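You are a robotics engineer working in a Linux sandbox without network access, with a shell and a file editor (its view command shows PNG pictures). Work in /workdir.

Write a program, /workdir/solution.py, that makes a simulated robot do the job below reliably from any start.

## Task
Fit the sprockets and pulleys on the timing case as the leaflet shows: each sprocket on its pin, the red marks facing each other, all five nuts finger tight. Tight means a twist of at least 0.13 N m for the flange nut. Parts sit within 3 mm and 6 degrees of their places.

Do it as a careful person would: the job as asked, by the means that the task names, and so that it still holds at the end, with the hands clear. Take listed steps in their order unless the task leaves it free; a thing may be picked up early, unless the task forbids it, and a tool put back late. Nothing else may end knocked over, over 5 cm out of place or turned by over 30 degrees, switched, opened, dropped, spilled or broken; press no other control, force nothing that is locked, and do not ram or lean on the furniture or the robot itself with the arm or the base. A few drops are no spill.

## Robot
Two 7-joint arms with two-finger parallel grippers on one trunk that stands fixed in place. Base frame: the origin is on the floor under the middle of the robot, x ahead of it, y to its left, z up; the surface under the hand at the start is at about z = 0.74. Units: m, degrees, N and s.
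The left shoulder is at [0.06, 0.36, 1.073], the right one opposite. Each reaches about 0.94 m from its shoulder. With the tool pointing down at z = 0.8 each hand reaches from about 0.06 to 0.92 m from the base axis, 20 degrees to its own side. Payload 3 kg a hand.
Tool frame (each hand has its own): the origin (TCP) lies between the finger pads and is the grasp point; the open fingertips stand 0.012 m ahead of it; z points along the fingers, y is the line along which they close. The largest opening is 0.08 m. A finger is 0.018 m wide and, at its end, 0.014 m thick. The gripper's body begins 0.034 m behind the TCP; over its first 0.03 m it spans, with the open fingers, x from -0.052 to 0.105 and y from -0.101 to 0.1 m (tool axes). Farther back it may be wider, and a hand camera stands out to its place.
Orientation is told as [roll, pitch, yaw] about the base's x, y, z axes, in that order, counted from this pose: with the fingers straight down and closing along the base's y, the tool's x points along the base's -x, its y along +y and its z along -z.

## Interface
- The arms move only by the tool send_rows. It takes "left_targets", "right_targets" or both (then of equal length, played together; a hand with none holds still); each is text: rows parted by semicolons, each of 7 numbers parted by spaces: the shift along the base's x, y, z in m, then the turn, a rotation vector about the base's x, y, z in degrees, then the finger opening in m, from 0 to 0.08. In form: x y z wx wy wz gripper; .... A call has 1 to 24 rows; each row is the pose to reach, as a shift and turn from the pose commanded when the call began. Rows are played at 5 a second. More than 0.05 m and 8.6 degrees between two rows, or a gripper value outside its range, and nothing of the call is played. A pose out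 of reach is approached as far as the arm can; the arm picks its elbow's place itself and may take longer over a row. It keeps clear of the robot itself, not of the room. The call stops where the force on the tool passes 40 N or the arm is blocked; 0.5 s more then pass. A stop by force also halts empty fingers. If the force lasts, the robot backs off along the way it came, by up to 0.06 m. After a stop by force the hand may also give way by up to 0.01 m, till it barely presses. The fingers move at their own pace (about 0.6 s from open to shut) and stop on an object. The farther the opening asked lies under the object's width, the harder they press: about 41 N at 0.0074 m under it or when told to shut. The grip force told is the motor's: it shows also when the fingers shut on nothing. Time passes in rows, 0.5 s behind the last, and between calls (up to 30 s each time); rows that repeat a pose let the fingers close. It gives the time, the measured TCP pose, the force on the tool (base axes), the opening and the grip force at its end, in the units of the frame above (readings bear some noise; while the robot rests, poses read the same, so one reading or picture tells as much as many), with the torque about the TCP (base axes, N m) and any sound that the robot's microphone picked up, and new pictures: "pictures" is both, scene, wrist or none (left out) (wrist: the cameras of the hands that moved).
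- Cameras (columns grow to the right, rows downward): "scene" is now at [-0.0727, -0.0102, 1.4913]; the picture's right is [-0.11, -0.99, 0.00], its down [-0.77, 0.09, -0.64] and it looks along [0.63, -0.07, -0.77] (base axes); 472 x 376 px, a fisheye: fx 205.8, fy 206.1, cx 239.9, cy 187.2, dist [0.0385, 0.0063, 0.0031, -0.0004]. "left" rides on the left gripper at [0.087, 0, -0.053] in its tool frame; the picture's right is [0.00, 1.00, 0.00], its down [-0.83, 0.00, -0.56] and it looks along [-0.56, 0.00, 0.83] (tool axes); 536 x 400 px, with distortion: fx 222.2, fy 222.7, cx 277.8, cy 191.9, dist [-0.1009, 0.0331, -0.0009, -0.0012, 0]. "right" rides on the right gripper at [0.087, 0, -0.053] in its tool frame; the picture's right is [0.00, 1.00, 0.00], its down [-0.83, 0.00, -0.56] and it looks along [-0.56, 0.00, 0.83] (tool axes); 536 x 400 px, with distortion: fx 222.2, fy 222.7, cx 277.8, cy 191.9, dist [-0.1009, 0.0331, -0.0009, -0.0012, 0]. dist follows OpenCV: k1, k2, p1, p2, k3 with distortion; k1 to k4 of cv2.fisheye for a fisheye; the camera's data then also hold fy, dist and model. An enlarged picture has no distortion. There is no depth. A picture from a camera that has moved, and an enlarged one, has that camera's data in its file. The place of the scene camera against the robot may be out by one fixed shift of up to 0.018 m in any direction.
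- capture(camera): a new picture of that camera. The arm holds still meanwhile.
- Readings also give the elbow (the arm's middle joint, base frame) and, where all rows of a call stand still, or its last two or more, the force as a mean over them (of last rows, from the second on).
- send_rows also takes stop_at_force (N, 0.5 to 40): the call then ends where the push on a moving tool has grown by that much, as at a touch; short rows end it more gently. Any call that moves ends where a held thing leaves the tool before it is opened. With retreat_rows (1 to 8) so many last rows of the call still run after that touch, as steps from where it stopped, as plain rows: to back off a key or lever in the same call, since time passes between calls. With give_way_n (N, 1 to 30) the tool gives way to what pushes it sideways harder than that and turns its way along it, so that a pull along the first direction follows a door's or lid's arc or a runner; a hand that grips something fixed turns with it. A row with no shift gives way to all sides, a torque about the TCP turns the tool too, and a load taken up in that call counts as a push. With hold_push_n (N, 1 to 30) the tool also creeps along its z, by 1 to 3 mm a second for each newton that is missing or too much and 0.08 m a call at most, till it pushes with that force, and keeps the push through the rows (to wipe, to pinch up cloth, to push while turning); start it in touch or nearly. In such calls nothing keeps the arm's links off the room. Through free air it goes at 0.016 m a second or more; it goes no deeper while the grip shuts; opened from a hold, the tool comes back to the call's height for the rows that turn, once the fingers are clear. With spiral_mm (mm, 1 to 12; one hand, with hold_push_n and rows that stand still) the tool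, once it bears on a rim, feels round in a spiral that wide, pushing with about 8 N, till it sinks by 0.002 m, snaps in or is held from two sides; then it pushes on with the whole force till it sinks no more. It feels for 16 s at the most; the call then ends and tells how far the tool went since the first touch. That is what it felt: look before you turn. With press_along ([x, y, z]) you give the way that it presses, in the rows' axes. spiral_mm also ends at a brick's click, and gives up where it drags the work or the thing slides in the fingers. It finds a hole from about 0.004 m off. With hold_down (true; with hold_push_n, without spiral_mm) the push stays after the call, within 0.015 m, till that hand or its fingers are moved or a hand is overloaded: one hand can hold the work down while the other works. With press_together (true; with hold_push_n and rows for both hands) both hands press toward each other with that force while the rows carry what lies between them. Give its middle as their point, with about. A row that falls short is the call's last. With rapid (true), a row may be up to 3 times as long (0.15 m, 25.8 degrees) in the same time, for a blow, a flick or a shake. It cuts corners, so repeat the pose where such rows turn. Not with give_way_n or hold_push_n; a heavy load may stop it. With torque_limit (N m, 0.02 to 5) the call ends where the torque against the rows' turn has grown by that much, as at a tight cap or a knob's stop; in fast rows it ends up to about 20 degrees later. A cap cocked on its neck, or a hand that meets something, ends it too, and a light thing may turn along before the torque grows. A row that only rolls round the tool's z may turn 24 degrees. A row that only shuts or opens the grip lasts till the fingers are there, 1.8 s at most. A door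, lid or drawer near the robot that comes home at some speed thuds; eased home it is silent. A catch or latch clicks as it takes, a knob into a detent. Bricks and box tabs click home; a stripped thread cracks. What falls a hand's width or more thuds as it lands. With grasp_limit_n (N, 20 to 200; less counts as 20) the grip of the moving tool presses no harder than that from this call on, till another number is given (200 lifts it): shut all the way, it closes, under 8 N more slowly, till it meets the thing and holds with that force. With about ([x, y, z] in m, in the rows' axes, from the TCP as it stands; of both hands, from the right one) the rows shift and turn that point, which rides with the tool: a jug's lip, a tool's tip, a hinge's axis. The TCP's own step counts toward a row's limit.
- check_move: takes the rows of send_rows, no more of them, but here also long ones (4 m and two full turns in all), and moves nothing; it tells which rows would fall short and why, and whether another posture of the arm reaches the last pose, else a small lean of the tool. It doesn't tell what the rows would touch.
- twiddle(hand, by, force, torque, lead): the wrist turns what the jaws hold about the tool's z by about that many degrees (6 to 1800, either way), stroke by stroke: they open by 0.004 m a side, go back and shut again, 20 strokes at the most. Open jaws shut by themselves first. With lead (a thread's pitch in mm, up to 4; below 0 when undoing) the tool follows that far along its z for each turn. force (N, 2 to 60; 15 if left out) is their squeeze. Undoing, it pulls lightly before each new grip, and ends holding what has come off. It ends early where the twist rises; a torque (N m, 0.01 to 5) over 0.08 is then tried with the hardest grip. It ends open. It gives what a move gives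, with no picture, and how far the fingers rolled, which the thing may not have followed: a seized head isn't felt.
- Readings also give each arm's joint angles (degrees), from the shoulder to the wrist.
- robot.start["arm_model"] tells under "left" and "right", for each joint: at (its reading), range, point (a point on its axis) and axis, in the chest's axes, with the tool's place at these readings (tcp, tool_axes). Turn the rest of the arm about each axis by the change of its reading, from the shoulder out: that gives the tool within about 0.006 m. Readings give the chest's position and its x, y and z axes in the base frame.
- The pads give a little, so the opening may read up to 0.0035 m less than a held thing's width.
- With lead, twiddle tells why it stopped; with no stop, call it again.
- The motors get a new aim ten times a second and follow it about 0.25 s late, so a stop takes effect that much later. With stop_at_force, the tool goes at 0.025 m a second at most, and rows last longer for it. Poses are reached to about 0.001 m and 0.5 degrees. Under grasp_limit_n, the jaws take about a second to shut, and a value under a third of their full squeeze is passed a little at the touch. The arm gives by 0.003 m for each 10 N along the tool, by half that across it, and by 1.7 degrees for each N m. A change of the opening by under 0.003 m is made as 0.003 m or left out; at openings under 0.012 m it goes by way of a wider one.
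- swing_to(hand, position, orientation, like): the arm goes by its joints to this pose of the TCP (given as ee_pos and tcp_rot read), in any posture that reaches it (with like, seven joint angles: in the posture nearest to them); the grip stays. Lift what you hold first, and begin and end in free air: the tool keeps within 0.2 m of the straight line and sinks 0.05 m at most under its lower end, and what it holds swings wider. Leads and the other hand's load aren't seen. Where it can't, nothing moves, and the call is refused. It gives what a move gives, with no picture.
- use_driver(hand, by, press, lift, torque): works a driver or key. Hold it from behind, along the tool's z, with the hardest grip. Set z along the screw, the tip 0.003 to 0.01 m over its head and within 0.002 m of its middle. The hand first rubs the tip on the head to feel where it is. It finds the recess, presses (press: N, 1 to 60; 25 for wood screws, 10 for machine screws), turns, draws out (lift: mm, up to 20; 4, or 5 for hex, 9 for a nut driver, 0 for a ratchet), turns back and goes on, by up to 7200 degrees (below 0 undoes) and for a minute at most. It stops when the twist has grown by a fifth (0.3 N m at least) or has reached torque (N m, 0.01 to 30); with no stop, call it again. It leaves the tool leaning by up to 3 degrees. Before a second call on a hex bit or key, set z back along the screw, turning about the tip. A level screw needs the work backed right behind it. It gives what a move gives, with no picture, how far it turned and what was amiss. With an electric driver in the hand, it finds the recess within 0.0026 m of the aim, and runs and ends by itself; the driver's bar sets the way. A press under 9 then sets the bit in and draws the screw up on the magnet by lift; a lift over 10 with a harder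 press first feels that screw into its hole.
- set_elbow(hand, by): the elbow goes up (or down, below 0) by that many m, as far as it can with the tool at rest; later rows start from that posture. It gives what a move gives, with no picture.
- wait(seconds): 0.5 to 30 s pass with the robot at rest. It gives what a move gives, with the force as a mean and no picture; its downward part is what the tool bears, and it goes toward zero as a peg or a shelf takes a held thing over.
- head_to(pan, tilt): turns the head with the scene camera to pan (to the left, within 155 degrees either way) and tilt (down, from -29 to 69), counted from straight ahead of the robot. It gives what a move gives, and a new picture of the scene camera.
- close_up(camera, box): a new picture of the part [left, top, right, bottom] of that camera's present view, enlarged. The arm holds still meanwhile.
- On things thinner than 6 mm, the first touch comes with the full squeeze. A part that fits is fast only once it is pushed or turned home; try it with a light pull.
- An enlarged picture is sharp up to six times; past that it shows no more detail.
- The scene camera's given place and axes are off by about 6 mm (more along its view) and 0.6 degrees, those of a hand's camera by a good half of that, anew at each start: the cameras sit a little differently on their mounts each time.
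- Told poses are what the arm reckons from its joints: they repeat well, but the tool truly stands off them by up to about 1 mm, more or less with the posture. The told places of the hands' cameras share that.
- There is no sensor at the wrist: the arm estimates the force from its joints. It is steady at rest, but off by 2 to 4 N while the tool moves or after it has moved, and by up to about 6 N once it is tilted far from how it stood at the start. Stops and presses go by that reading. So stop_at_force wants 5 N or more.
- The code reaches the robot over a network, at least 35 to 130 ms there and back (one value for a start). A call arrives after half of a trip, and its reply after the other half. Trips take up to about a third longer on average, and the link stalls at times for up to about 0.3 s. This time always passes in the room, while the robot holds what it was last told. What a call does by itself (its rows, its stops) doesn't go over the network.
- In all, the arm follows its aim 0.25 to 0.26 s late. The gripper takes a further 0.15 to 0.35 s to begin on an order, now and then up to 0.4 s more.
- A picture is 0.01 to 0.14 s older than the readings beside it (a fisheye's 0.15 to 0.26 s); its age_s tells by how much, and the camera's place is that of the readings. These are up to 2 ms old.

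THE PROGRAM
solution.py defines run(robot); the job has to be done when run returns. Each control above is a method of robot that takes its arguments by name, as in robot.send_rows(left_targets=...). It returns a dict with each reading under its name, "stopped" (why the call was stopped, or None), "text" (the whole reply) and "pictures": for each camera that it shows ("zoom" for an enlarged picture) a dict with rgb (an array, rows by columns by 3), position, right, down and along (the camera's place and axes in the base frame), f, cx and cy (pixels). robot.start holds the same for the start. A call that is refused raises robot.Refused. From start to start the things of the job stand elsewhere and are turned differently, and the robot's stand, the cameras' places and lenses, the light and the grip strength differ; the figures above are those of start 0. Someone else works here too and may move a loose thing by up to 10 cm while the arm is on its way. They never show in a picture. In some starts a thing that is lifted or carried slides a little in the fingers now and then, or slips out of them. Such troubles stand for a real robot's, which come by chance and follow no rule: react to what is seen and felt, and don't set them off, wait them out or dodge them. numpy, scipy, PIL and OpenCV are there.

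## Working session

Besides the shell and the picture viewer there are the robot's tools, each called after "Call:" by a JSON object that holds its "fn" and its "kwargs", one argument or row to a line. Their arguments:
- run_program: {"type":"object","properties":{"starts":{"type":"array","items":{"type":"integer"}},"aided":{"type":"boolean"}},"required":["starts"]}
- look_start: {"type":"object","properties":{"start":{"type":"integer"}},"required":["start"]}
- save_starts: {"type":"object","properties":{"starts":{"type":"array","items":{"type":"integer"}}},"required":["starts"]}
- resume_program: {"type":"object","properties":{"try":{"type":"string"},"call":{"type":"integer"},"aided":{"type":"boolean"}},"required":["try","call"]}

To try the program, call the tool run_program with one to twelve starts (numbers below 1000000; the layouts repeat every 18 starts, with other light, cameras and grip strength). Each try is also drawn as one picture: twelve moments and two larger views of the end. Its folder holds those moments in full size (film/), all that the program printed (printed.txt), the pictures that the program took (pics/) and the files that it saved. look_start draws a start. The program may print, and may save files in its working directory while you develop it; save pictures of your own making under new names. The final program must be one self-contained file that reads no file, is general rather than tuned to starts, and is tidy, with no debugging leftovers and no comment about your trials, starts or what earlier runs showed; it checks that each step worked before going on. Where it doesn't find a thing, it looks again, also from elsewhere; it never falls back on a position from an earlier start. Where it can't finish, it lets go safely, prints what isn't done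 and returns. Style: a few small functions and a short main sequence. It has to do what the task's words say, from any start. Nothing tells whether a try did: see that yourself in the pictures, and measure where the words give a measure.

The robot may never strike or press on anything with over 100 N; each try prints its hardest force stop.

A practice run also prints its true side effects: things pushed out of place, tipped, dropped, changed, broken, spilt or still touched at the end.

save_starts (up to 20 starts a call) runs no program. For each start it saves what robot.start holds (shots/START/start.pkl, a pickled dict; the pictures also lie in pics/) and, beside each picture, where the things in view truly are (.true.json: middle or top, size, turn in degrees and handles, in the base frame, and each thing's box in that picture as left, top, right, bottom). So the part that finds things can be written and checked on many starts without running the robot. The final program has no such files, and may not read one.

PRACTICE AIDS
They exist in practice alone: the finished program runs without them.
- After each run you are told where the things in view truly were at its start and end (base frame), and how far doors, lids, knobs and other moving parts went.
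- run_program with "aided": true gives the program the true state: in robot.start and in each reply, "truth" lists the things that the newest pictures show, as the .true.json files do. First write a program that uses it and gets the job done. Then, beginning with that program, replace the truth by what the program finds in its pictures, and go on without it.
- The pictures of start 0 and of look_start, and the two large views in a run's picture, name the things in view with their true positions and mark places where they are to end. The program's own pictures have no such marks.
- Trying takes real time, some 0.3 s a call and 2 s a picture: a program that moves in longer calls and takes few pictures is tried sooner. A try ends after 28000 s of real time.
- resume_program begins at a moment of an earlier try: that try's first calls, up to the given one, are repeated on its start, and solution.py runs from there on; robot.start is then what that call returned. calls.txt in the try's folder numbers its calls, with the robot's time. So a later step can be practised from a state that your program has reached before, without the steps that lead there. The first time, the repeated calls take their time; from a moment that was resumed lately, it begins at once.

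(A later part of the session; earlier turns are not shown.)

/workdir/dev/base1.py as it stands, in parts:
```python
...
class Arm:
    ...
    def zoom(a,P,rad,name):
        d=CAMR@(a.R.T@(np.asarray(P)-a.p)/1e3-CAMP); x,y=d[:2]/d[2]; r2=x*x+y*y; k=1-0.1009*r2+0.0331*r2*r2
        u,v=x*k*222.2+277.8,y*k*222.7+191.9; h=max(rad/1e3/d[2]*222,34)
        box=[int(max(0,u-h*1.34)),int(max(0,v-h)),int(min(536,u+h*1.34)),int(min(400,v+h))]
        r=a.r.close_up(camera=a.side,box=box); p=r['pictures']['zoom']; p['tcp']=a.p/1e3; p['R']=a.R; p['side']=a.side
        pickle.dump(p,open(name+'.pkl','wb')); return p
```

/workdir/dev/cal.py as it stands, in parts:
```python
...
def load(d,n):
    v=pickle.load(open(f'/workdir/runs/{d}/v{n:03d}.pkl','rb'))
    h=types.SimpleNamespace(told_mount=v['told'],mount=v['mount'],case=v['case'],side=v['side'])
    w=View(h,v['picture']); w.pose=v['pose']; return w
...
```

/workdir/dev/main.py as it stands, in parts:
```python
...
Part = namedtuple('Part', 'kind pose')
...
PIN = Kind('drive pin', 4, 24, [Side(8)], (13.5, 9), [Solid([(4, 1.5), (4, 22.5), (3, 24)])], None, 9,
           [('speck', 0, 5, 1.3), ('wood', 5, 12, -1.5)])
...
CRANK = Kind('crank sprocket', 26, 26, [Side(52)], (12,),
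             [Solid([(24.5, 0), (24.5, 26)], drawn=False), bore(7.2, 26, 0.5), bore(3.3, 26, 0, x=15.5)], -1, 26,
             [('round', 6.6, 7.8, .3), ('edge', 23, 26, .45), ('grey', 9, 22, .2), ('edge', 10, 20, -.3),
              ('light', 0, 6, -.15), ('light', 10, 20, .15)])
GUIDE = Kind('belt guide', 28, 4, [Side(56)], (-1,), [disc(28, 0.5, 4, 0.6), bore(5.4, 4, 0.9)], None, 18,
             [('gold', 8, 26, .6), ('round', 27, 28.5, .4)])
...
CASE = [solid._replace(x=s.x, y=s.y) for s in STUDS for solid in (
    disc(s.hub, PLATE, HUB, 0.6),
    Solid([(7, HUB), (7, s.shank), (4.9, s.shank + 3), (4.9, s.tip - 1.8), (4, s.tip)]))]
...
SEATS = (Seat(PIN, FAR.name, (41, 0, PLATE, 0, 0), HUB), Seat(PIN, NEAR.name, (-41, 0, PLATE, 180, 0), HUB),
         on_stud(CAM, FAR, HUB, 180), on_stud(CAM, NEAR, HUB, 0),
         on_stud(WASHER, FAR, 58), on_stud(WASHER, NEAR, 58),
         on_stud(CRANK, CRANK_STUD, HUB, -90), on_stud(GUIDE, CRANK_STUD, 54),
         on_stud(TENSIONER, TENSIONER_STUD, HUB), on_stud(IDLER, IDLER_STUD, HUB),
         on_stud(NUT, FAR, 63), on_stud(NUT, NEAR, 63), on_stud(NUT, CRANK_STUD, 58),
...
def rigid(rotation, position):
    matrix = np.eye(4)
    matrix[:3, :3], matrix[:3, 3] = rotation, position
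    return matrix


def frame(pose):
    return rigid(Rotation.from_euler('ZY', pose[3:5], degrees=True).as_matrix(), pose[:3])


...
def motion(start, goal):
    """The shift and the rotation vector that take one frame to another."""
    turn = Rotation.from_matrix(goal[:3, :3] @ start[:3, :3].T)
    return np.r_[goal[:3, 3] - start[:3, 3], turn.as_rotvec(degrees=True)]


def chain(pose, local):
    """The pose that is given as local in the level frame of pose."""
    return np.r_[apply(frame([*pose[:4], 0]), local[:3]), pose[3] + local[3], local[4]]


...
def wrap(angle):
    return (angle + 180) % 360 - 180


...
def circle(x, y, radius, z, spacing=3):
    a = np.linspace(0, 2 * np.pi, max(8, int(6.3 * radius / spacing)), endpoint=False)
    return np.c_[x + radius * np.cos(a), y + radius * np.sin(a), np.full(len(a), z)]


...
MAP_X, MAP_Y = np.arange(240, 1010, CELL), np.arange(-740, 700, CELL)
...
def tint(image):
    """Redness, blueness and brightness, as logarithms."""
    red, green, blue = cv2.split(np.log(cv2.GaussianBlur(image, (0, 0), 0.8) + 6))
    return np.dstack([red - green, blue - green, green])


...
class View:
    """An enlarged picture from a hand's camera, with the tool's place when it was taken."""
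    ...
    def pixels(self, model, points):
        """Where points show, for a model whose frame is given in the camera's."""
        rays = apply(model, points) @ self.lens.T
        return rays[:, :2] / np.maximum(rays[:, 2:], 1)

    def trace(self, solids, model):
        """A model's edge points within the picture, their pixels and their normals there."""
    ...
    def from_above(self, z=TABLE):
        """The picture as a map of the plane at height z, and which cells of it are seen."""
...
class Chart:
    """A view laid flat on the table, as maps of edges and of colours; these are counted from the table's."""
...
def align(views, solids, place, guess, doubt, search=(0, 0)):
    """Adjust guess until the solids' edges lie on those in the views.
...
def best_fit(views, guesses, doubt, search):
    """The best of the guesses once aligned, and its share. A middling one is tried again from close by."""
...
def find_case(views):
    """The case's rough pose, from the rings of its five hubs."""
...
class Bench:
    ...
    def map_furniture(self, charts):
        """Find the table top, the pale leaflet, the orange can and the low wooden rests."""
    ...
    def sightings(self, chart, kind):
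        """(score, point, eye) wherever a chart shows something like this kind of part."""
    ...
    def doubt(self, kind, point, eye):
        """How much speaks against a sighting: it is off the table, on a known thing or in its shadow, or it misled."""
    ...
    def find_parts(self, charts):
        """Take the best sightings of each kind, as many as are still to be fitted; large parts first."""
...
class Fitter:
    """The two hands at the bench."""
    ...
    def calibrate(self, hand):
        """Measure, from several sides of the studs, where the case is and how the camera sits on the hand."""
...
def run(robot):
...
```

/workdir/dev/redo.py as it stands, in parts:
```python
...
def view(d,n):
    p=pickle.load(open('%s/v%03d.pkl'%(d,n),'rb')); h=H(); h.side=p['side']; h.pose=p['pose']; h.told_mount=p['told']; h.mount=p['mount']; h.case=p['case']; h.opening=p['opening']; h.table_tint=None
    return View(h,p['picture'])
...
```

```bash
cd /workdir; cat > dev/replay.py <<'E'
# rebuilds a plain run's calibration and views offline
import sys,glob,json,pickle,os; from main import *
import main
np.set_printoptions(precision=2,suppress=True,linewidth=220)
class Stub:
    class Refused(Exception): pass
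def pic(run,n):
    d=json.load(open('/workdir/runs/%s/pics/%03d_zoom.json'%(run,n))); d['rgb']=cv2.imread('/workdir/runs/%s/pics/%03d_zoom.png'%(run,n))[...,::-1].copy(); return d
def numbers(run): return sorted(int(os.path.basename(f).split('_')[0]) for f in glob.glob('/workdir/runs/%s/pics/*zoom.png'%run))
def setup(run):
    r=Stub(); r.start=pickle.load(open('/workdir/shots/0/start.pkl','rb'))
    f='/workdir/shots/%s/start.pkl'%run.split('start')[1]
    if os.path.exists(f): r.start=pickle.load(open(f,'rb'))
    F=Fitter(r); N=numbers(run); H={h.side:h for h in F.hands}
    def overview(ns):
        V=[]
        for own in (ns[:4],ns[4:]):
            h=H['left' if np.mean([pic(run,n)['position'][1] for n in own])>0 else 'right']
            own=[View(h,pic(run,n)) for n in own]; maps=[v.from_above() for v in own]
            h.table_tint=np.median(np.vstack([tint(image)[seen & (abs(MAP_Y) < 500)] for image, seen in maps]), 0); V+=own
        return V
    F.ov=overview; V=overview(N[:8])
    cache='/workdir/runs/%s/cal.pkl'%run
    if os.path.exists(cache):
        for s,(m,c) in pickle.load(open(cache,'rb')).items(): H[s].mount,H[s].case=m,c
    else:
        F.bench.case=find_case(V); F.travel=lambda *a,**k:None; F.park=lambda h:None
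        it=iter(N[8:20])
        for h in F.hands[::-1]:
            h.look=lambda h=h: View(h,pic(run,next(it))); F.calibrate(h)
        pickle.dump({s:(h.mount,h.case) for s,h in H.items()},open(cache,'wb'))
    F.bench.case=np.mean([h.case for h in F.hands],0); F.H=H; F.N=N; F.V=V
    F.view=lambda side,n: View(H[side],pic(run,n))
    return F
def draw(w,kind,pose,k=1):
    im=cv2.resize(w.image.astype('u1'),None,fx=k,fy=k,interpolation=cv2.INTER_CUBIC)
    for u in w.trace(kind.solids,np.linalg.inv(w.camera)@frame(pose)@frame(kind.lie))[1]: cv2.circle(im,(int(u[0]*k+k/2),int(u[1]*k+k/2)),1,(255,0,255),-1)
    return im[::-1,::-1,::-1].copy()
def show(ims,cols):
    while len(ims)%cols: ims.append(ims[0]*0)
    cv2.imwrite('/workdir/pics/t.png',np.vstack([np.hstack(ims[i:i+cols]) for i in range(0,len(ims),cols)]))
E
cat > dev/r1.py <<'E'
from replay import *
F=setup('031_start113'); print(F.bench.case,[h.case for h in F.hands]); seat=SEATS[6]; ims=[]
for side in ('right',):
  h=F.H[side]; F.busy=h
  for a,b in ((312,314),(334,337),(355,357),(376,378),(398,400),(416,418),(438,440)):
    home=Part(CRANK,chain(h.case,seat.pose)); G=[Part(CRANK,home.pose+(0,0,up,0,0)) for up in range(0,seat.entry-seat.pose[2]+1,5)]
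    for V in ([a],[b],[a,b]):
        W=[F.view(side,n) for n in V]; sh,p=best_fit(W,G,(.7,.7,2.5,5,0),(0,0)); e=p.pose-home.pose; e[3]=wrap(e[3]); print(V,'%.2f'%sh,e)
    if len(ims)<8: ims+=[draw(w,*p) for w in W]
show(ims,4)
E
cd dev; python3 r1.py
```

```text
[608.12  62.54 739.84   1.01   0.  ] [array([608.57,  61.95, 740.97,   0.49,   0.  ]), array([607.67,  63.13, 738.72,   1.53,   0.  ])]
[312] 0.57 [ -0.77  -0.46  -1.18 -22.26   0.  ]
[314] 0.60 [ -0.53   0.96  -2.69 -18.23   0.  ]
[312, 314] 0.45 [ -2.7    0.17  -1.45 -14.67   0.  ]
[334] 0.56 [  0.25  -1.34   2.62 -35.98   0.  ]
[337] 0.59 [ -0.54   0.37  -3.53 -14.86   0.  ]
[334, 337] 0.45 [ -0.54   0.28  -0.17 -25.39   0.  ]
[355] 0.58 [ -0.55   1.66  10.06 -11.6    0.  ]
[357] 0.65 [-0.13  0.25 -0.59 15.46  0.  ]
[355, 357] 0.60 [-4.76  2.4   5.62 16.61  0.  ]
[376] 0.58 [  0.08   0.08  -0.47 -27.03   0.  ]
[378] 0.61 [ -0.73   0.49  -2.87 -14.76   0.  ]
[376, 378] 0.47 [ -0.73   0.19  -3.43 -13.75   0.  ]
[398] 0.60 [ -1.39  -0.65  -0.81 -20.45   0.  ]
[400] 0.62 [ -1.73   1.04  -3.33 -14.11   0.  ]
[398, 400] 0.51 [ -2.83   0.7   -1.59 -13.89   0.  ]
[416] 0.58 [ -0.63   0.85  -1.56 -20.38   0.  ]
[418] 0.62 [ -0.5    0.25  -3.6  -13.79   0.  ]
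[416, 418] 0.45 [ -1.22   0.64  -0.04 -21.8    0.  ]
[438] 0.59 [  0.1    1.93   8.58 -14.1    0.  ]
[440] 0.72 [-0.08  0.43 -0.78 12.78  0.  ]
[438, 440] 0.56 [-4.53  2.57  5.25 13.98  0.  ]
```

```bash
cd /workdir; python3 - <<'E'
import json
for q in json.load(open('shots/113/pics/000_scene.true.json'))['things'] if isinstance(json.load(open('shots/113/pics/000_scene.true.json')),dict) else json.load(open('shots/113/pics/000_scene.true.json')):
    print({k:v for k,v in q.items() if k not in('box',)})
E
cat dev/cal.py | head -50
```

```text
{'name': 'drive pin', 'centre': [0.447, 0.073, 0.752], 'size': [0.008, 0.008, 0.024], 'yaw': 99.0, 'tilt': 0, 'foot_top_z': [0.74, 0.764]}
{'name': 'cam sprocket', 'centre': [0.529, 0.22, 0.755], 'size': [0.104, 0.104, 0.03], 'yaw': -13.0, 'tilt': 0, 'foot_top_z': [0.74, 0.77]}
{'name': 'sprocket washer', 'centre': [0.668, 0.382, 0.756], 'size': [0.036, 0.036, 0.005], 'yaw': -101.0, 'tilt': 0, 'foot_top_z': [0.754, 0.759]}
{'name': 'drive pin', 'centre': [0.655, 0.166, 0.752], 'size': [0.008, 0.008, 0.024], 'yaw': -2.0, 'tilt': 0, 'foot_top_z': [0.74, 0.764]}
{'name': 'cam sprocket', 'centre': [0.809, 0.388, 0.755], 'size': [0.104, 0.104, 0.03], 'yaw': 31.0, 'tilt': 0, 'foot_top_z': [0.74, 0.77]}
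{'name': 'sprocket washer', 'centre': [0.657, 0.327, 0.756], 'size': [0.036, 0.036, 0.005], 'yaw': -101.0, 'tilt': 0, 'foot_top_z': [0.754, 0.759]}
{'name': 'crank sprocket', 'centre': [0.544, -0.201, 0.753], 'size': [0.052, 0.052, 0.026], 'yaw': -141.0, 'tilt': 0, 'foot_top_z': [0.74, 0.766]}
{'name': 'belt guide', 'centre': [0.706, -0.422, 0.756], 'size': [0.056, 0.056, 0.004], 'yaw': -118.0, 'tilt': 0, 'foot_top_z': [0.754, 0.758]}
{'name': 'idler pulley', 'centre': [0.673, -0.283, 0.753], 'size': [0.056, 0.056, 0.026], 'yaw': -6.0, 'tilt': 0, 'foot_top_z': [0.74, 0.766]}
{'name': 'tensioner pulley', 'centre': [0.682, -0.198, 0.753], 'size': [0.056, 0.056, 0.026], 'yaw': 173.0, 'tilt': 0, 'foot_top_z': [0.74, 0.766]}
{'name': 'flange nut', 'centre': [0.454, -0.124, 0.746], 'size': [0.022, 0.022, 0.013], 'yaw': 50.0, 'tilt': 0, 'foot_top_z': [0.74, 0.753]}
{'name': 'flange nut', 'centre': [0.415, -0.373, 0.746], 'size': [0.022, 0.022, 0.013], 'yaw': 95.0, 'tilt': 0, 'foot_top_z': [0.74, 0.753]}
{'name': 'flange nut', 'centre': [0.619, -0.507, 0.746], 'size': [0.022, 0.022, 0.013], 'yaw': -67.0, 'tilt': 0, 'foot_top_z': [0.74, 0.753]}
{'name': 'flange nut', 'centre': [0.806, -0.336, 0.746], 'size': [0.022, 0.022, 0.013], 'yaw': -175.0, 'tilt': 0, 'foot_top_z': [0.74, 0.753]}
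{'name': 'flange nut', 'centre': [0.807, -0.24, 0.746], 'size': [0.022, 0.022, 0.013], 'yaw': -111.0, 'tilt': 0, 'foot_top_z': [0.74, 0.753]}
{'name': 'pin rack', 'centre': [0.55, 0.345, 0.748], 'size': [0.088, 0.052, 0.016], 'yaw': -90.0, 'tilt': 0, 'foot_top_z': [0.74, 0.756]}
import sys,re,pickle,numpy as np,types
from main import *
np.set_printoptions(precision=2,suppress=True,linewidth=200)
def load(d,n):
    v=pickle.load(open(f'/workdir/runs/{d}/v{n:03d}.pkl','rb'))
    h=types.SimpleNamespace(told_mount=v['told'],mount=v['mount'],case=v['case'],side=v['side'])
    w=View(h,v['picture']); w.pose=v['pose']; return w
def cal(d,first,prior=(5,5,2,1,0,3,3,3,.4,.4,.4),quiet=False):
    views=[load(d,n) for n in range(first,first+6)]; hand=views[0].hand
    l=[x for x in open(f'/workdir/runs/{d}/log.txt') if 'align v%03d place'%first in x][0]
    v0=np.array(re.findall(r'\[([^\]]*)\]',l)[0].split(),float)
    def mount(values): return hand.told_mount @ rigid(Rotation.from_rotvec(values[8:], degrees=True).as_matrix(), values[5:8])
    def place(values, view): return np.linalg.inv(view.tool @ mount(values)) @ frame(values[:5])
    v,share=align(views,CASE,place,np.r_[v0[:5],np.zeros(6)],prior,search=(12,12))
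    if not quiet:
        print(d,hand.side,v0,'\n   ',v,share)
        for w in views:
            u,s=align([w],CASE,place,v,(5,5,5,2,0,0,0,0,0,0,0)); print('      ',w.pose,(u-v)[:4],round(s,2))
    return v,mount(v)
if __name__=='__main__':
    for d in sys.argv[1:]: cal(d,8); cal(d,14)
```

View /workdir/pics/t.png

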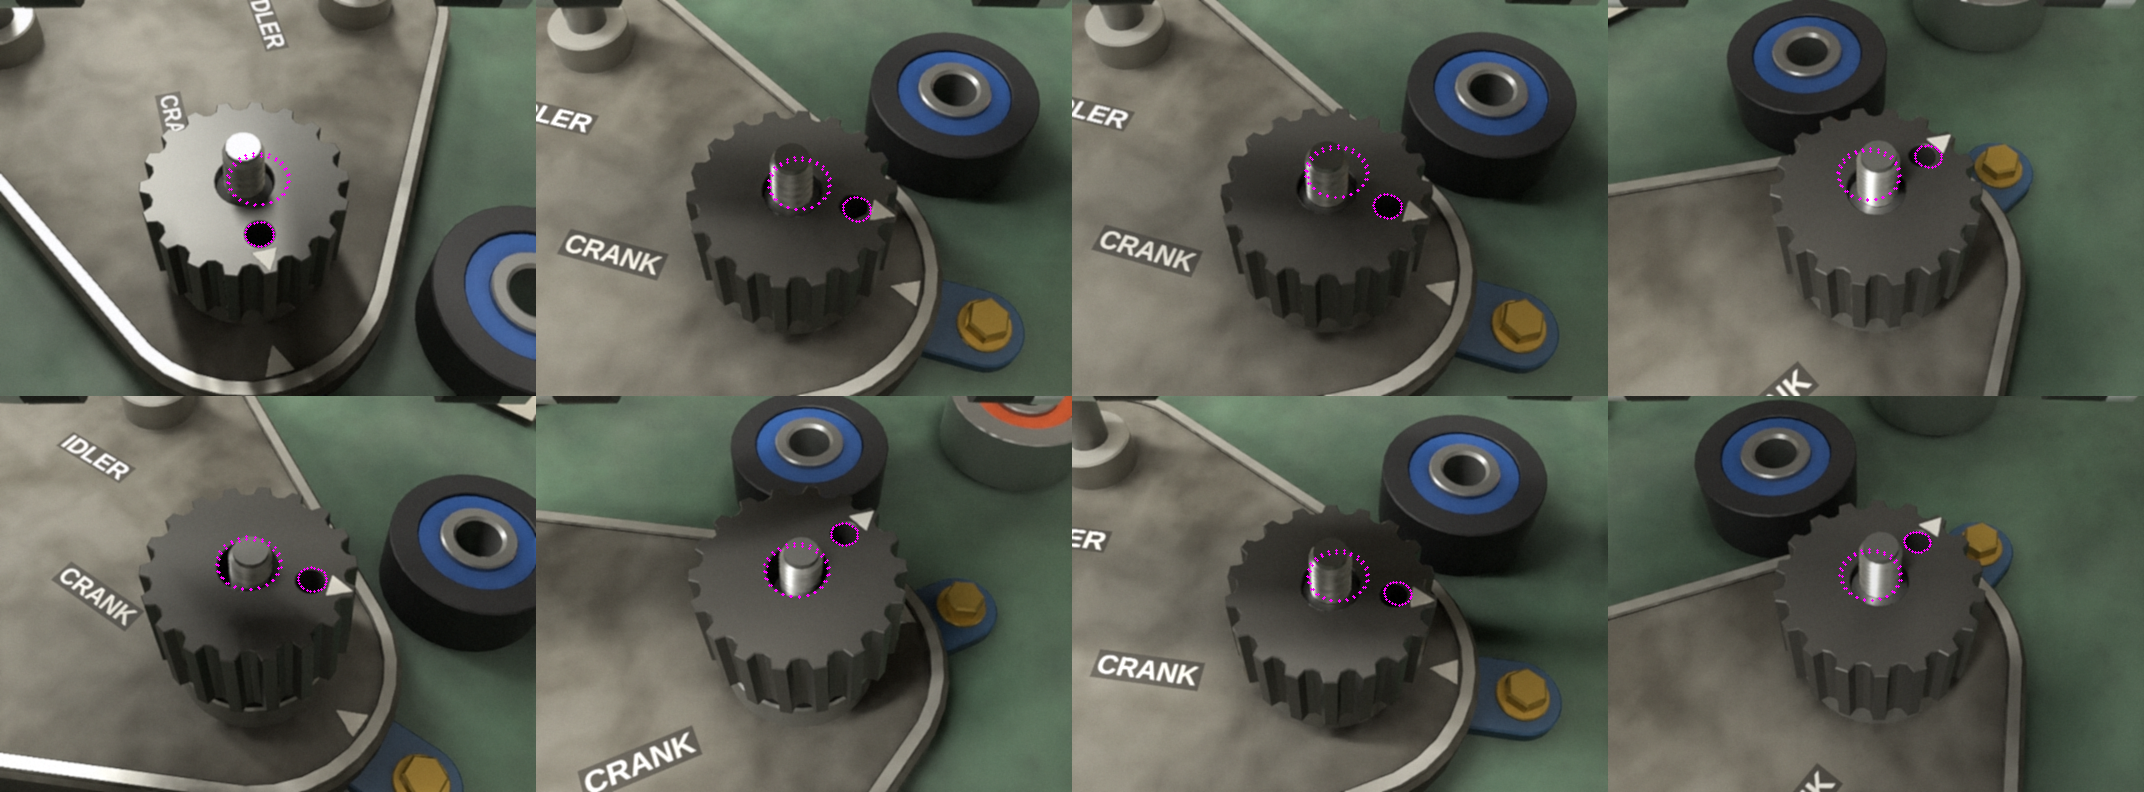

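```bash
cd /workdir; cat > dev/r2.py <<'E'
from replay import *
run=sys.argv[1]; F=setup(run); ims=[]; K=PIN._replace(solids=CASE)
for side,ns in (('right',F.N[8:14]),('left',F.N[14:20])):
    h=F.H[side]; print(side,h.case,motion(h.told_mount,h.mount))
    for n in ns:
        w=F.view(side,n); u,s=align([w],CASE,lambda v,w:np.linalg.inv(w.camera)@frame(v),h.case,(5,5,5,2,0),(8,8)); print('  ',n,(u-h.case)[:4],round(s,2))
        if side=='right': ims.append(draw(w,K,h.case))
show(ims,3)
E
cd dev; python3 r2.py 031_start113
```

```text
right [607.67  63.13 738.72   1.53   0.  ] [ 2.41  0.39 -2.79 -0.31  0.36  0.08]
   28 [ 0.19  1.16 -4.21 -1.71] 0.82
   30 [ 2.5   0.19 -2.96 -1.52] 0.76
   33 [ 3.59  1.71 -3.49 -1.53] 0.74
   35 [ 2.51  3.34 -3.3  -1.45] 0.75
   38 [ 0.01  1.72 -4.2  -1.63] 0.82
   40 [-0.43  0.76 -3.95 -1.74] 0.81
left [608.57  61.95 740.97   0.49   0.  ] [-4.7  -4.62  0.98 -0.1  -0.2  -0.15]
   44 [ 0.07  0.06  0.32 -0.06] 0.88
   47 [ 0.03 -0.07 -0.1  -0.02] 0.85
   49 [ 0.04 -0.01 -0.03  0.02] 0.82
   52 [ 0.19  0.07 -0.06 -0.03] 0.81
   54 [-0.08  0.04 -0.03 -0.06] 0.83
   57 [ 0.09 -0.05  0.29 -0.05] 0.82
```

View /workdir/pics/t.png

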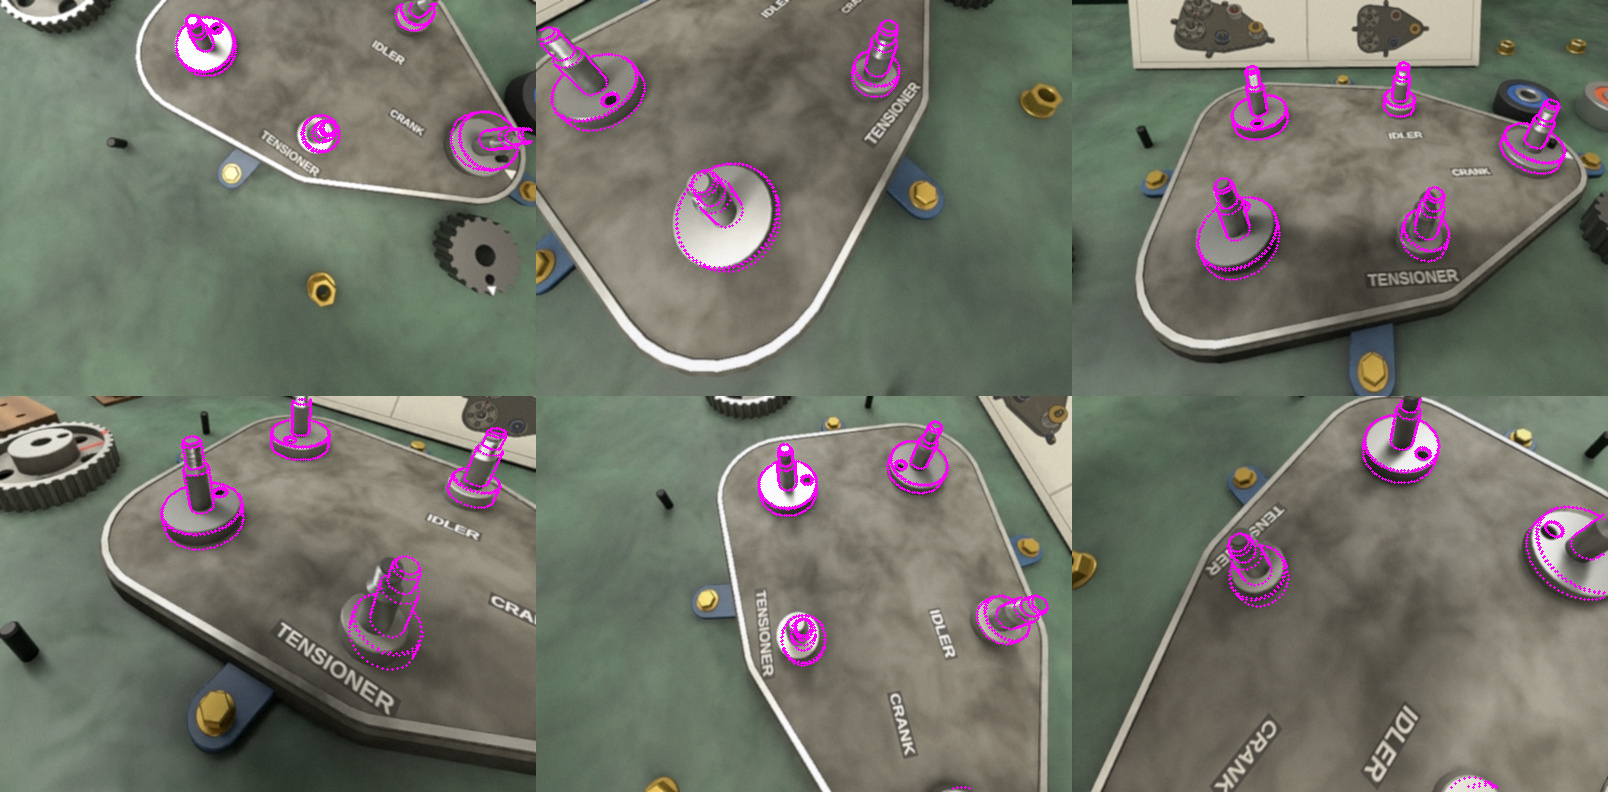

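```bash
cd /workdir; nproc; cat > dev/r3.py <<'E'
from replay import *
run=sys.argv[1]; F=setup(run); rough=find_case(F.V); out=run[9:]+' rough %s'%rough[[0,1,3]]
for side,ns in (('right',F.N[8:14]),('left',F.N[14:20])):
    hand=F.H[side]; views=[F.view(side,n) for n in ns]
    def mount(values): return hand.told_mount @ rigid(Rotation.from_rotvec(values[8:], degrees=True).as_matrix(), values[5:8])
    def place(values, view): return np.linalg.inv(view.tool @ mount(values)) @ frame(values[:5])
    v=np.r_[rough,np.zeros(6)]; out+='\n   '+side[0]
    for k in range(4):
        u,s=align(views,CASE,place,v,(5,5,2,1,0,3,3,3,.4,.4,.4),search=(12,12))
        out+=' | %.2f d%.2f,%.2f'%(s,abs(u-v)[[0,1,2,5,6,7]].max(),abs(u-v)[[3,8,9,10]].max()); v=u
    out+=' %s'%np.delete(v,4)
print(out)
E
cd dev; export OMP_NUM_THREADS=1; time (ls -d ../runs/03[01]_start* | xargs -n1 basename | xargs -P4 -n1 python3 r3.py)
```

```text
2
103 rough [659.25 163.75   0.  ]
   r | 0.82 d1.88,0.22 | 0.82 d0.06,0.01 | 0.82 d0.01,0.00 | 0.82 d0.01,0.00 [660.51 164.88 740.39   0.21  -0.16   0.07  -1.93  -0.02  -0.2   -0.02]
   l | 0.76 d4.44,0.21 | 0.76 d0.19,0.05 | 0.76 d0.06,0.02 | 0.76 d0.02,0.01 [658.68 163.28 741.33   0.12  -4.7   -1.46  -2.67  -0.25   0.08  -0.14]
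100 rough [661.76 163.49  -1.  ]
   r | 0.78 d7.20,0.95 | 0.78 d0.31,0.02 | 0.78 d0.03,0.01 | 0.78 d0.01,0.00 [659.84 162.08 739.47  -0.02   0.26  -4.18   7.5    0.29   0.16   0.16]
   l | 0.83 d7.13,0.91 | 0.83 d0.34,0.07 | 0.82 d0.09,0.02 | 0.83 d0.03,0.01 [661.28 163.05 741.46   0.01  -2.82   1.02  -7.46   0.11   0.33   0.05]
101 rough [610.51 164.74  -1.  ]
   r | 0.82 d2.49,1.02 | 0.82 d0.18,0.05 | 0.82 d0.04,0.01 | 0.82 d0.01,0.00 [609.91 164.27 738.64   0.08  -1.49   2.72  -1.57   0.34  -0.15  -0.18]
   l | 0.83 d3.41,0.90 | 0.83 d0.19,0.06 | 0.83 d0.03,0.01 | 0.83 d0.01,0.00 [609.88 163.12 741.43  -0.12   0.48  -2.    -3.6   -0.4   -0.04   0.18]
102 rough [659.26 -36.51  -1.  ]
   r | 0.82 d2.70,0.80 | 0.82 d0.07,0.03 | 0.82 d0.01,0.00 | 0.82 d0.00,0.00 [658.97 -36.94 739.5   -0.18   2.77  -1.27   0.29   0.04  -0.13  -0.17]
   l | 0.80 d4.08,0.99 | 0.80 d0.18,0.05 | 0.80 d0.03,0.01 | 0.80 d0.01,0.01 [660.62 -37.93 741.57  -0.06   1.35   0.27   4.08  -0.28  -0.49   0.03]
104 rough [659.25 162.5    0.  ]
   r | 0.80 d7.12,0.41 | 0.80 d0.09,0.03 | 0.80 d0.01,0.01 | 0.80 d0.00,0.00 [659.75 164.4  739.09  -0.01  -2.09  -1.46  -7.2   -0.08  -0.42  -0.35]
   l | 0.78 d4.62,0.26 | 0.78 d0.07,0.02 | 0.78 d0.01,0.01 | 0.78 d0.00,0.00 [659.58 162.28 741.11   0.01  -2.7    1.21   4.66  -0.29  -0.08  -0.07]
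105 rough [660.5   63.75   0.  ]
   r | 0.79 d3.01,0.22 | 0.79 d0.14,0.04 | 0.79 d0.03,0.01 | 0.79 d0.00,0.00 [660.83  62.56 740.03   0.11  -0.84   1.52   3.05   0.27  -0.13   0.12]
   l | 0.78 d1.75,0.37 | 0.78 d0.13,0.02 | 0.78 d0.02,0.01 | 0.78 d0.00,0.00 [660.45  64.44 739.83   0.4   -0.31  -1.24   1.87   0.03  -0.08  -0.07]
107 rough [608.  112.5   0. ]
   r | 0.83 d4.82,0.19 | 0.83 d0.15,0.04 | 0.83 d0.02,0.01 | 0.83 d0.01,0.00 [610.56 114.03 740.4    0.07  -0.4    0.98  -4.97  -0.06   0.07  -0.23]
   l | 0.82 d2.97,0.15 | 0.82 d0.15,0.06 | 0.82 d0.04,0.02 | 0.82 d0.01,0.00 [608.66 113.34 740.72   0.19  -3.17  -0.64  -0.16  -0.18   0.11  -0.2 ]
106 rough [660.51 163.49  -1.  ]
   r | 0.82 d3.41,1.01 | 0.82 d0.14,0.02 | 0.82 d0.02,0.00 | 0.82 d0.00,0.00 [659.28 162.25 738.87   0.02  -2.39   0.14   3.53  -0.12  -0.03   0.14]
   l | 0.80 d2.62,0.98 | 0.80 d0.05,0.02 | 0.80 d0.01,0.00 | 0.80 d0.00,0.00 [660.92 162.67 741.1   -0.02   0.5   -2.66   1.49   0.11   0.09   0.29]
109 rough [609.25  63.75   0.  ]
   r | 0.82 d2.50,0.20 | 0.82 d0.14,0.03 | 0.82 d0.02,0.00 | 0.82 d0.01,0.00 [611.77  62.24 739.47  -0.04  -1.4   -0.55   1.6   -0.23  -0.03   0.05]
   l | 0.84 d6.46,0.34 | 0.84 d0.22,0.09 | 0.84 d0.07,0.03 | 0.84 d0.02,0.01 [609.41  64.04 740.84   0.12   0.47  -3.04  -6.58   0.07   0.44  -0.37]
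108 rough [710.51  12.24  -1.  ]
   r | 0.79 d6.07,0.81 | 0.79 d0.19,0.04 | 0.79 d0.03,0.01 | 0.79 d0.01,0.01 [709.73  11.22 739.27  -0.25  -0.79   0.87   6.28   0.18   0.08   0.45]
   l | 0.76 d6.86,1.12 | 0.76 d0.25,0.07 | 0.76 d0.06,0.03 | 0.76 d0.03,0.01 [710.94  14.01 741.03   0.24   0.27  -1.03  -7.09  -0.12   0.11  -0.2 ]
110 rough [609.26 113.49  -1.  ]
   r | 0.82 d2.02,1.00 | 0.83 d0.09,0.06 | 0.82 d0.03,0.01 | 0.83 d0.01,0.00 [609.82 111.53 739.6    0.08  -1.04  -1.21   0.81   0.41  -0.02  -0.25]
   l | 0.74 d2.72,1.17 | 0.74 d0.14,0.06 | 0.74 d0.05,0.02 | 0.74 d0.02,0.01 [609.86 113.45 740.34   0.27  -1.14  -2.19   2.88   0.06   0.13   0.08]
111 rough [610.51 213.49  -1.  ]
   r | 0.79 d1.84,0.74 | 0.78 d0.06,0.03 | 0.79 d0.01,0.00 | 0.79 d0.01,0.00 [609.66 212.33 739.54  -0.24   0.55   1.42  -1.89  -0.3    0.04   0.13]
   l | 0.77 d3.90,1.30 | 0.77 d0.12,0.03 | 0.77 d0.03,0.01 | 0.77 d0.01,0.01 [610.1  213.81 740.32   0.34   1.8   -0.11   4.01  -0.18   0.13   0.22]
113 rough [609.26  60.99  -1.  ]
   r | 0.78 d7.94,0.93 | 0.79 d0.25,0.03 | 0.79 d0.04,0.01 | 0.79 d0.01,0.00 [608.76  63.74 739.39  -0.04   0.     0.41  -8.22   0.17   0.03   0.05]
   l | 0.83 d4.35,1.32 | 0.83 d0.28,0.09 | 0.83 d0.07,0.03 | 0.83 d0.02,0.01 [608.62  61.93 741.07   0.45  -4.72   3.4    3.42  -0.2    0.19  -0.03]
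112 rough [661.76  64.74  -1.  ]
   r | 0.80 d7.02,0.92 | 0.80 d0.16,0.05 | 0.80 d0.02,0.02 | 0.80 d0.01,0.01 [659.77  62.23 739.69  -0.01   4.04   0.84   7.18   0.35   0.28  -0.09]
   l | 0.78 d3.17,0.89 | 0.78 d0.06,0.03 | 0.78 d0.01,0.01 | 0.78 d0.01,0.00 [661.36  64.06 740.75  -0.07   0.89   1.15   3.2    0.07   0.    -0.02]
114 rough [659.25  63.75   0.  ]
   r | 0.81 d8.03,0.13 | 0.81 d0.21,0.01 | 0.81 d0.02,0.00 | 0.81 d0.01,0.00 [660.35  64.13 740.14   0.02  -2.43  -0.29  -8.25  -0.07  -0.14   0.08]
   l | 0.81 d2.40,0.39 | 0.81 d0.13,0.02 | 0.81 d0.02,0.00 | 0.81 d0.00,0.00 [659.39  63.03 740.69   0.1   -2.3    1.74  -1.74  -0.23  -0.42  -0.28]
115 rough [610.51 113.49  -1.  ]
   r | 0.81 d2.60,0.97 | 0.81 d0.16,0.06 | 0.81 d0.03,0.01 | 0.81 d0.01,0.00 [608.69 115.47 739.96   0.04   2.68  -1.99  -0.42  -0.21  -0.19  -0.27]
   l | 0.82 d3.53,0.92 | 0.82 d0.15,0.03 | 0.82 d0.02,0.01 | 0.82 d0.01,0.00 [610.61 112.43 742.37  -0.04   3.52  -1.2    0.19   0.04  -0.03  -0.25]
116 rough [609.26  62.24  -1.  ]
   r | 0.81 d4.02,1.02 | 0.81 d0.17,0.05 | 0.81 d0.02,0.01 | 0.81 d0.01,0.00 [608.93  63.89 739.51   0.08   4.09   0.59  -1.97   0.37  -0.06  -0.23]
   l | 0.77 d3.09,1.11 | 0.76 d0.21,0.10 | 0.76 d0.08,0.03 | 0.76 d0.03,0.01 [609.34  62.5  740.27   0.26   0.53   1.57  -3.21   0.13   0.27  -0.24]
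117 rough [609.26 163.49  -1.  ]
   r | 0.81 d7.19,0.37 | 0.82 d0.73,0.21 | 0.82 d0.25,0.07 | 0.82 d0.08,0.02 [609.13 163.5  738.88  -0.81   8.25  -1.71  -0.27  -0.03  -0.63   0.26]
   l | 0.77 d7.24,0.81 | 0.77 d0.25,0.06 | 0.77 d0.06,0.02 | 0.77 d0.02,0.01 [610.37 161.7  740.99  -0.24  -1.26  -2.42  -7.52   0.07  -0.57  -0.08]
119 rough [609.25 163.75   0.  ]
   r | 0.83 d1.75,0.35 | 0.83 d0.11,0.07 | 0.83 d0.02,0.02 | 0.83 d0.01,0.00 [609.84 163.65 738.33  -0.19  -0.44  -0.2   -1.7    0.03  -0.03   0.43]
   l | 0.80 d5.03,0.17 | 0.81 d0.34,0.03 | 0.81 d0.05,0.01 | 0.81 d0.02,0.00 [609.35 163.47 741.5   -0.05   1.63   3.91  -5.37  -0.09   0.16   0.15]
121 rough [660.51 163.49  -1.  ]
   r | 0.80 d4.49,1.07 | 0.80 d0.08,0.04 | 0.80 d0.01,0.01 | 0.80 d0.01,0.00 [659.56 162.49 739.91   0.12   0.86   2.69   4.54   0.14  -0.04  -0.11]
   l | 0.82 d1.83,1.05 | 0.82 d0.14,0.04 | 0.82 d0.04,0.01 | 0.82 d0.01,0.01 [659.96 163.28 741.05   0.12  -1.53  -1.61  -1.9    0.1    0.09   0.08]
128 rough [609.25 112.5    0.  ]
   r | 0.75 d8.51,0.30 | 0.75 d0.19,0.04 | 0.75 d0.02,0.01 | 0.75 d0.01,0.00 [610.63 113.44 739.82   0.05  -0.07   2.83   8.71   0.23  -0.35  -0.08]
   l | 0.79 d1.89,0.16 | 0.79 d0.21,0.07 | 0.79 d0.06,0.03 | 0.79 d0.03,0.01 [609.08 112.4  741.62  -0.07   1.45   0.6   -2.09   0.02  -0.19   0.24]
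132 rough [659.25  63.75   0.  ]
   r | 0.80 d5.01,0.16 | 0.80 d0.12,0.03 | 0.80 d0.02,0.01 | 0.80 d0.01,0.00 [659.95  64.05 739.15   0.16  -1.22   0.81  -5.12  -0.05   0.2    0.08]
   l | 0.80 d3.31,0.29 | 0.79 d0.30,0.10 | 0.79 d0.09,0.04 | 0.79 d0.03,0.02 [659.25  64.16 741.19   0.29  -0.8    3.66  -2.48   0.15   0.4   -0.4 ]
137 rough [610.51 163.49  -1.  ]
   r | 0.80 d4.58,0.86 | 0.80 d0.15,0.07 | 0.80 d0.04,0.02 | 0.80 d0.01,0.01 [610.53 162.34 740.08  -0.04  -4.79  -0.28   2.16  -0.03  -0.06  -0.21]
   l | 0.80 d3.15,0.95 | 0.80 d0.25,0.05 | 0.80 d0.06,0.02 | 0.80 d0.01,0.01 [610.77 162.83 740.97  -0.13   2.91   3.44  -2.32  -0.06  -0.22   0.17]
150 rough [661.76  62.24  -1.  ]
   r | 0.84 d2.87,1.04 | 0.84 d0.04,0.02 | 0.84 d0.01,0.00 | 0.84 d0.00,0.00 [658.86  63.05 740.09   0.06  -0.85   1.71   1.89  -0.09  -0.36  -0.1 ]
   l | 0.80 d9.48,1.13 | 0.81 d0.52,0.04 | 0.81 d0.11,0.01 | 0.81 d0.02,0.00 [660.93  61.89 742.25   0.15  -1.84   1.05  -9.97   0.1    0.11   0.13]
real	2m18.971s
user	4m30.334s
sys	0m4.077s
```

```bash
cd /workdir; cat > dev/r3.py <<'E'
from replay import *
run=sys.argv[1]; F=setup(run); keep={h:(h.mount,h.case) for h in F.hands}
for h in F.hands: h.mount=h.told_mount
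rough=find_case(F.V); out=run[9:]+' rough %s'%rough[[0,1,3]]
rng=np.random.default_rng(1)
for side,ns in (('right',F.N[8:14]),('left',F.N[14:20])):
    hand=F.H[side]; views=[F.view(side,n) for n in ns]
    def mount(values): return hand.told_mount @ rigid(Rotation.from_rotvec(values[8:], degrees=True).as_matrix(), values[5:8])
    def place(values, view): return np.linalg.inv(view.tool @ mount(values)) @ frame(values[:5])
    out+='\n   '+side[0]
    for t in range(4):
        v=np.r_[rough+(t>0)*rng.normal(0,(5,5,0,1.5,0)),np.zeros(6)]; out+=' |'
        for k in range(4):
            u,s=align(views,CASE,place,v,(5,5,2,1,0,3,3,3,.4,.4,.4),search=(12,12))
            out+=' %.2f'%s; d=abs(u-v).max(); v=u
            if d<0.5: break
print(out)
E
cd dev; export OMP_NUM_THREADS=1; time (ls -d ../runs/03[01]_start* | xargs -n1 basename | xargs -P2 -n1 python3 r3.py)
```

```text
101 rough [610.5 162.5   0. ]
   r | 0.82 0.82 | 0.82 0.82 | 0.82 0.82 | 0.82 0.82
   l | 0.82 0.83 | 0.82 0.83 | 0.57 0.82 | 0.82 0.83
100 rough [663.01 163.49  -1.  ]
   r | 0.78 0.78 | 0.78 0.78 | 0.78 0.78 | 0.78 0.78
   l | 0.83 0.83 | 0.83 0.83 | 0.83 0.83 | 0.83 0.83
102 rough [660.51 -37.76  -1.  ]
   r | 0.82 0.82 | 0.82 0.82 | 0.82 0.82 | 0.82 0.82
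   l | 0.80 0.80 | 0.80 0.80 | 0.80 0.80 | 0.80 0.80
103 rough [659.25 167.5    0.  ]
   r | 0.82 0.82 | 0.82 0.82 | 0.82 0.82 | 0.82 0.82
   l | 0.76 0.76 | 0.76 0.76 | 0.38 0.76 0.76 | 0.76 0.76
105 rough [660.51  65.99  -1.  ]
   r | 0.79 0.79 | 0.79 0.79 | 0.79 0.79 | 0.79 0.79
   l | 0.78 0.78 | 0.78 0.78 | 0.78 0.78 | 0.78 0.78
104 rough [655.51 164.01   1.  ]
   r | 0.79 0.80 | 0.57 0.80 0.80 | 0.80 0.80 | 0.80 0.80
   l | 0.78 0.78 | 0.78 0.78 | 0.30 0.78 0.78 | 0.78 0.78
106 rough [664.26 162.24  -1.  ]
   r | 0.82 0.82 | 0.82 0.82 | 0.82 0.82 | 0.82 0.82
   l | 0.80 0.80 | 0.80 0.80 | 0.79 0.80 | 0.80 0.80
107 rough [608.01 115.26   1.  ]
   r | 0.83 0.83 | 0.83 0.83 | 0.83 0.83 | 0.83 0.83
   l | 0.82 0.82 | 0.82 0.82 | 0.34 0.82 0.82 | 0.82 0.82
108 rough [708.   12.5   0. ]
   r | 0.79 0.79 | 0.79 0.79 | 0.79 0.79 | 0.79 0.79
   l | 0.76 0.76 | 0.76 0.76 | 0.76 0.76 | 0.76 0.76
109 rough [615.53  63.24  -2.  ]
   r | 0.82 0.82 | 0.82 0.82 | 0.82 0.82 | 0.82 0.82
   l | 0.84 0.84 | 0.84 0.84 | 0.84 0.84 | 0.84 0.84
110 rough [610.5 112.5   0. ]
   r | 0.83 0.82 | 0.83 0.82 | 0.83 0.82 | 0.82 0.83
   l | 0.74 0.74 | 0.74 0.74 | 0.74 0.74 | 0.74 0.74
111 rough [606.75 210.     0.  ]
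   r | 0.78 0.79 | 0.78 0.79 | 0.79 0.79 | 0.79 0.79
   l | 0.77 0.77 | 0.76 0.77 | 0.76 0.77 | 0.77 0.77
112 rough [659.25  62.5    0.  ]
   r | 0.80 0.80 | 0.80 0.80 | 0.80 0.80 | 0.80 0.80
   l | 0.78 0.78 | 0.78 0.78 | 0.32 0.78 0.78 | 0.78 0.78
113 rough [603.08  60.77   3.  ]
   r | 0.40 0.78 0.78 | 0.35 0.78 0.78 | 0.50 0.78 0.79 | 0.78 0.78
   l | 0.83 0.83 | 0.59 0.83 0.83 | 0.32 0.33 0.83 0.83 | 0.83 0.83
114 rough [655.53  68.01   2.  ]
   r | 0.81 0.81 | 0.81 0.81 | 0.81 0.81 | 0.81 0.81
   l | 0.81 0.81 | 0.81 0.81 | 0.31 0.41 0.81 0.81 | 0.81 0.81
115 rough [611.76 110.99  -1.  ]
   r | 0.81 0.81 | 0.81 0.81 | 0.81 0.81 | 0.81 0.81
   l | 0.82 0.82 | 0.82 0.82 | 0.82 0.82 | 0.82 0.82
116 rough [609.25  61.25   0.  ]
   r | 0.81 0.81 | 0.81 0.81 | 0.81 0.81 | 0.81 0.81
   l | 0.77 0.76 | 0.77 0.76 | 0.35 0.77 0.76 | 0.77 0.76
117 rough [615.5 167.5   0. ]
   r | 0.81 0.82 0.82 | 0.81 0.82 0.82 | 0.81 0.82 0.82 | 0.81 0.82 0.82
   l | 0.77 0.77 | 0.77 0.77 | 0.77 0.77 | 0.77 0.77
119 rough [608.   161.25   0.  ]
   r | 0.83 0.83 | 0.83 0.83 | 0.83 0.83 | 0.83 0.83
   l | 0.80 0.81 | 0.80 0.81 | 0.57 0.80 0.81 | 0.80 0.81
121 rough [663.01 164.74  -1.  ]
   r | 0.80 0.80 | 0.80 0.80 | 0.80 0.80 | 0.80 0.80
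   l | 0.82 0.82 | 0.82 0.82 | 0.82 0.82 | 0.82 0.82
128 rough [610.53 113.24  -2.  ]
   r | 0.70 0.75 0.75 | 0.75 0.75 | 0.49 0.75 0.75 | 0.35 0.75 0.75
   l | 0.79 0.79 | 0.79 0.79 | 0.79 0.79 | 0.79 0.79
132 rough [656.76  62.76   1.  ]
   r | 0.80 0.80 | 0.80 0.80 | 0.80 0.80 | 0.80 0.80
   l | 0.80 0.80 | 0.80 0.79 | 0.33 0.80 0.80 | 0.80 0.80
137 rough [608. 160.   0.]
   r | 0.80 0.80 | 0.80 0.80 | 0.80 0.80 | 0.80 0.80
   l | 0.80 0.80 | 0.80 0.80 | 0.79 0.80 | 0.80 0.80
150 rough [664.28  65.74  -2.  ]
   r | 0.84 0.84 | 0.84 0.84 | 0.84 0.84 | 0.78 0.84
   l | 0.80 0.81 0.81 | 0.80 0.81 0.81 | 0.80 0.80 0.81 | 0.80 0.81 0.81
real	3m9.554s
user	6m6.189s
sys	0m3.254s
```

```bash
cd /workdir; cat > dev/r4.py <<'E'
from replay import *
run='031_start112'; F=setup(run); B=F.bench; print(B.case, F.N[-90:])
B.fitted=list(SEATS[:7]); ims=[]
for k in (1,2,3):
    ns=F.N[-8*k:][:8]
    ns=[n for n in F.N if pic(run,n)['position'][2]>1.1][-8*k:][:8]
    V=F.ov(ns); C=[Chart(v) for v in V]; B.map_furniture(C); B.find_parts(C); print(ns,[(p.kind.name[:5],p.pose[:2].round()) for p in B.loose])
    B.loose=[]
    for n,v,c in zip(ns,V,C):
        for val,pt,eye in B.sightings(c,GUIDE): print('   ',n,'%.2f'%val,pt,'doubt',B.doubt(GUIDE,pt,eye))
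        P=np.array([654,-230,753.]); u=v.pixels(np.linalg.inv(v.camera),P[None])[0]
        if 40<u[0]<496 and 40<u[1]<360 and len(ims)<8:
            im=cv2.resize(cv2.getRectSubPix(v.image.astype('u1'),(134,100),tuple(map(float,u))),(402,300),interpolation=cv2.INTER_CUBIC)[::-1,::-1,::-1].copy(); cv2.putText(im,str(n),(5,22),0,.7,(0,255,255),2); ims.append(im)
show(ims,4)
E
cd dev; python3 r4.py
```

```text
[660.58  63.14 740.29  -0.05   0.  ] [213, 216, 230, 232, 234, 236, 238, 241, 243, 246, 248, 250, 252, 260, 262, 264, 267, 269, 271, 273, 276, 278, 280, 282, 289, 291, 293, 295, 297, 300, 302, 305, 307, 309, 311, 319, 321, 323, 325, 327, 329, 331, 335, 337, 339, 341, 347, 350, 352, 354, 356, 358, 360, 363, 365, 367, 370, 377, 379, 381, 383, 386, 388, 390, 393, 395, 397, 399, 406, 408, 410, 412, 414, 416, 418, 421, 423, 425, 427, 435, 437, 439, 441, 443, 445, 447, 450, 453, 455, 457]
[441, 443, 445, 447, 450, 453, 455, 457] [('idler', array([ 716., -223.])), ('tensi', array([458., -89.])), ('flang', array([ 546., -361.])), ('flang', array([ 704., -424.])), ('flang', array([ 887., -334.])), ('flang', array([ 762., -510.])), ('flang', array([ 604., -366.]))]
    441 0.64 [ 650.99 -221.14  758.29] doubt 9
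    450 0.79 [ 645.96 -229.43  758.29] doubt 9
    453 0.90 [ 652.43 -230.65  758.29] doubt 9
    455 0.82 [ 651.24 -237.28  758.29] doubt 9
    457 0.82 [ 643.6  -238.43  758.29] doubt 9
    457 0.80 [ 655.53 -228.89  758.29] doubt 9
[412, 414, 416, 418, 421, 423, 425, 427] [('idler', array([ 716., -223.])), ('tensi', array([458., -90.])), ('flang', array([ 602., -366.])), ('flang', array([ 543., -360.])), ('flang', array([ 888., -333.])), ('flang', array([ 763., -513.])), ('flang', array([ 701., -423.]))]
    412 0.77 [ 647.97 -227.23  758.29] doubt 9
    414 0.78 [ 654.4  -226.03  758.29] doubt 9
    416 0.96 [ 653.23 -232.66  758.29] doubt 9
    418 0.85 [ 647.99 -235.06  758.29] doubt 9
[383, 386, 388, 390, 393, 395, 397, 399] [('idler', array([ 717., -223.])), ('tensi', array([458., -90.])), ('flang', array([ 605., -366.])), ('flang', array([ 887., -334.])), ('flang', array([ 705., -423.])), ('flang', array([ 544., -361.])), ('flang', array([ 763., -515.]))]
    383 0.50 [ 651.3  -217.67  758.29] doubt 9
    393 0.79 [ 647.57 -229.54  758.29] doubt 9
    395 0.83 [ 652.81 -228.34  758.29] doubt 9
    397 0.90 [ 652.82 -233.77  758.29] doubt 9
    399 0.84 [ 646.37 -237.36  758.29] doubt 9
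```

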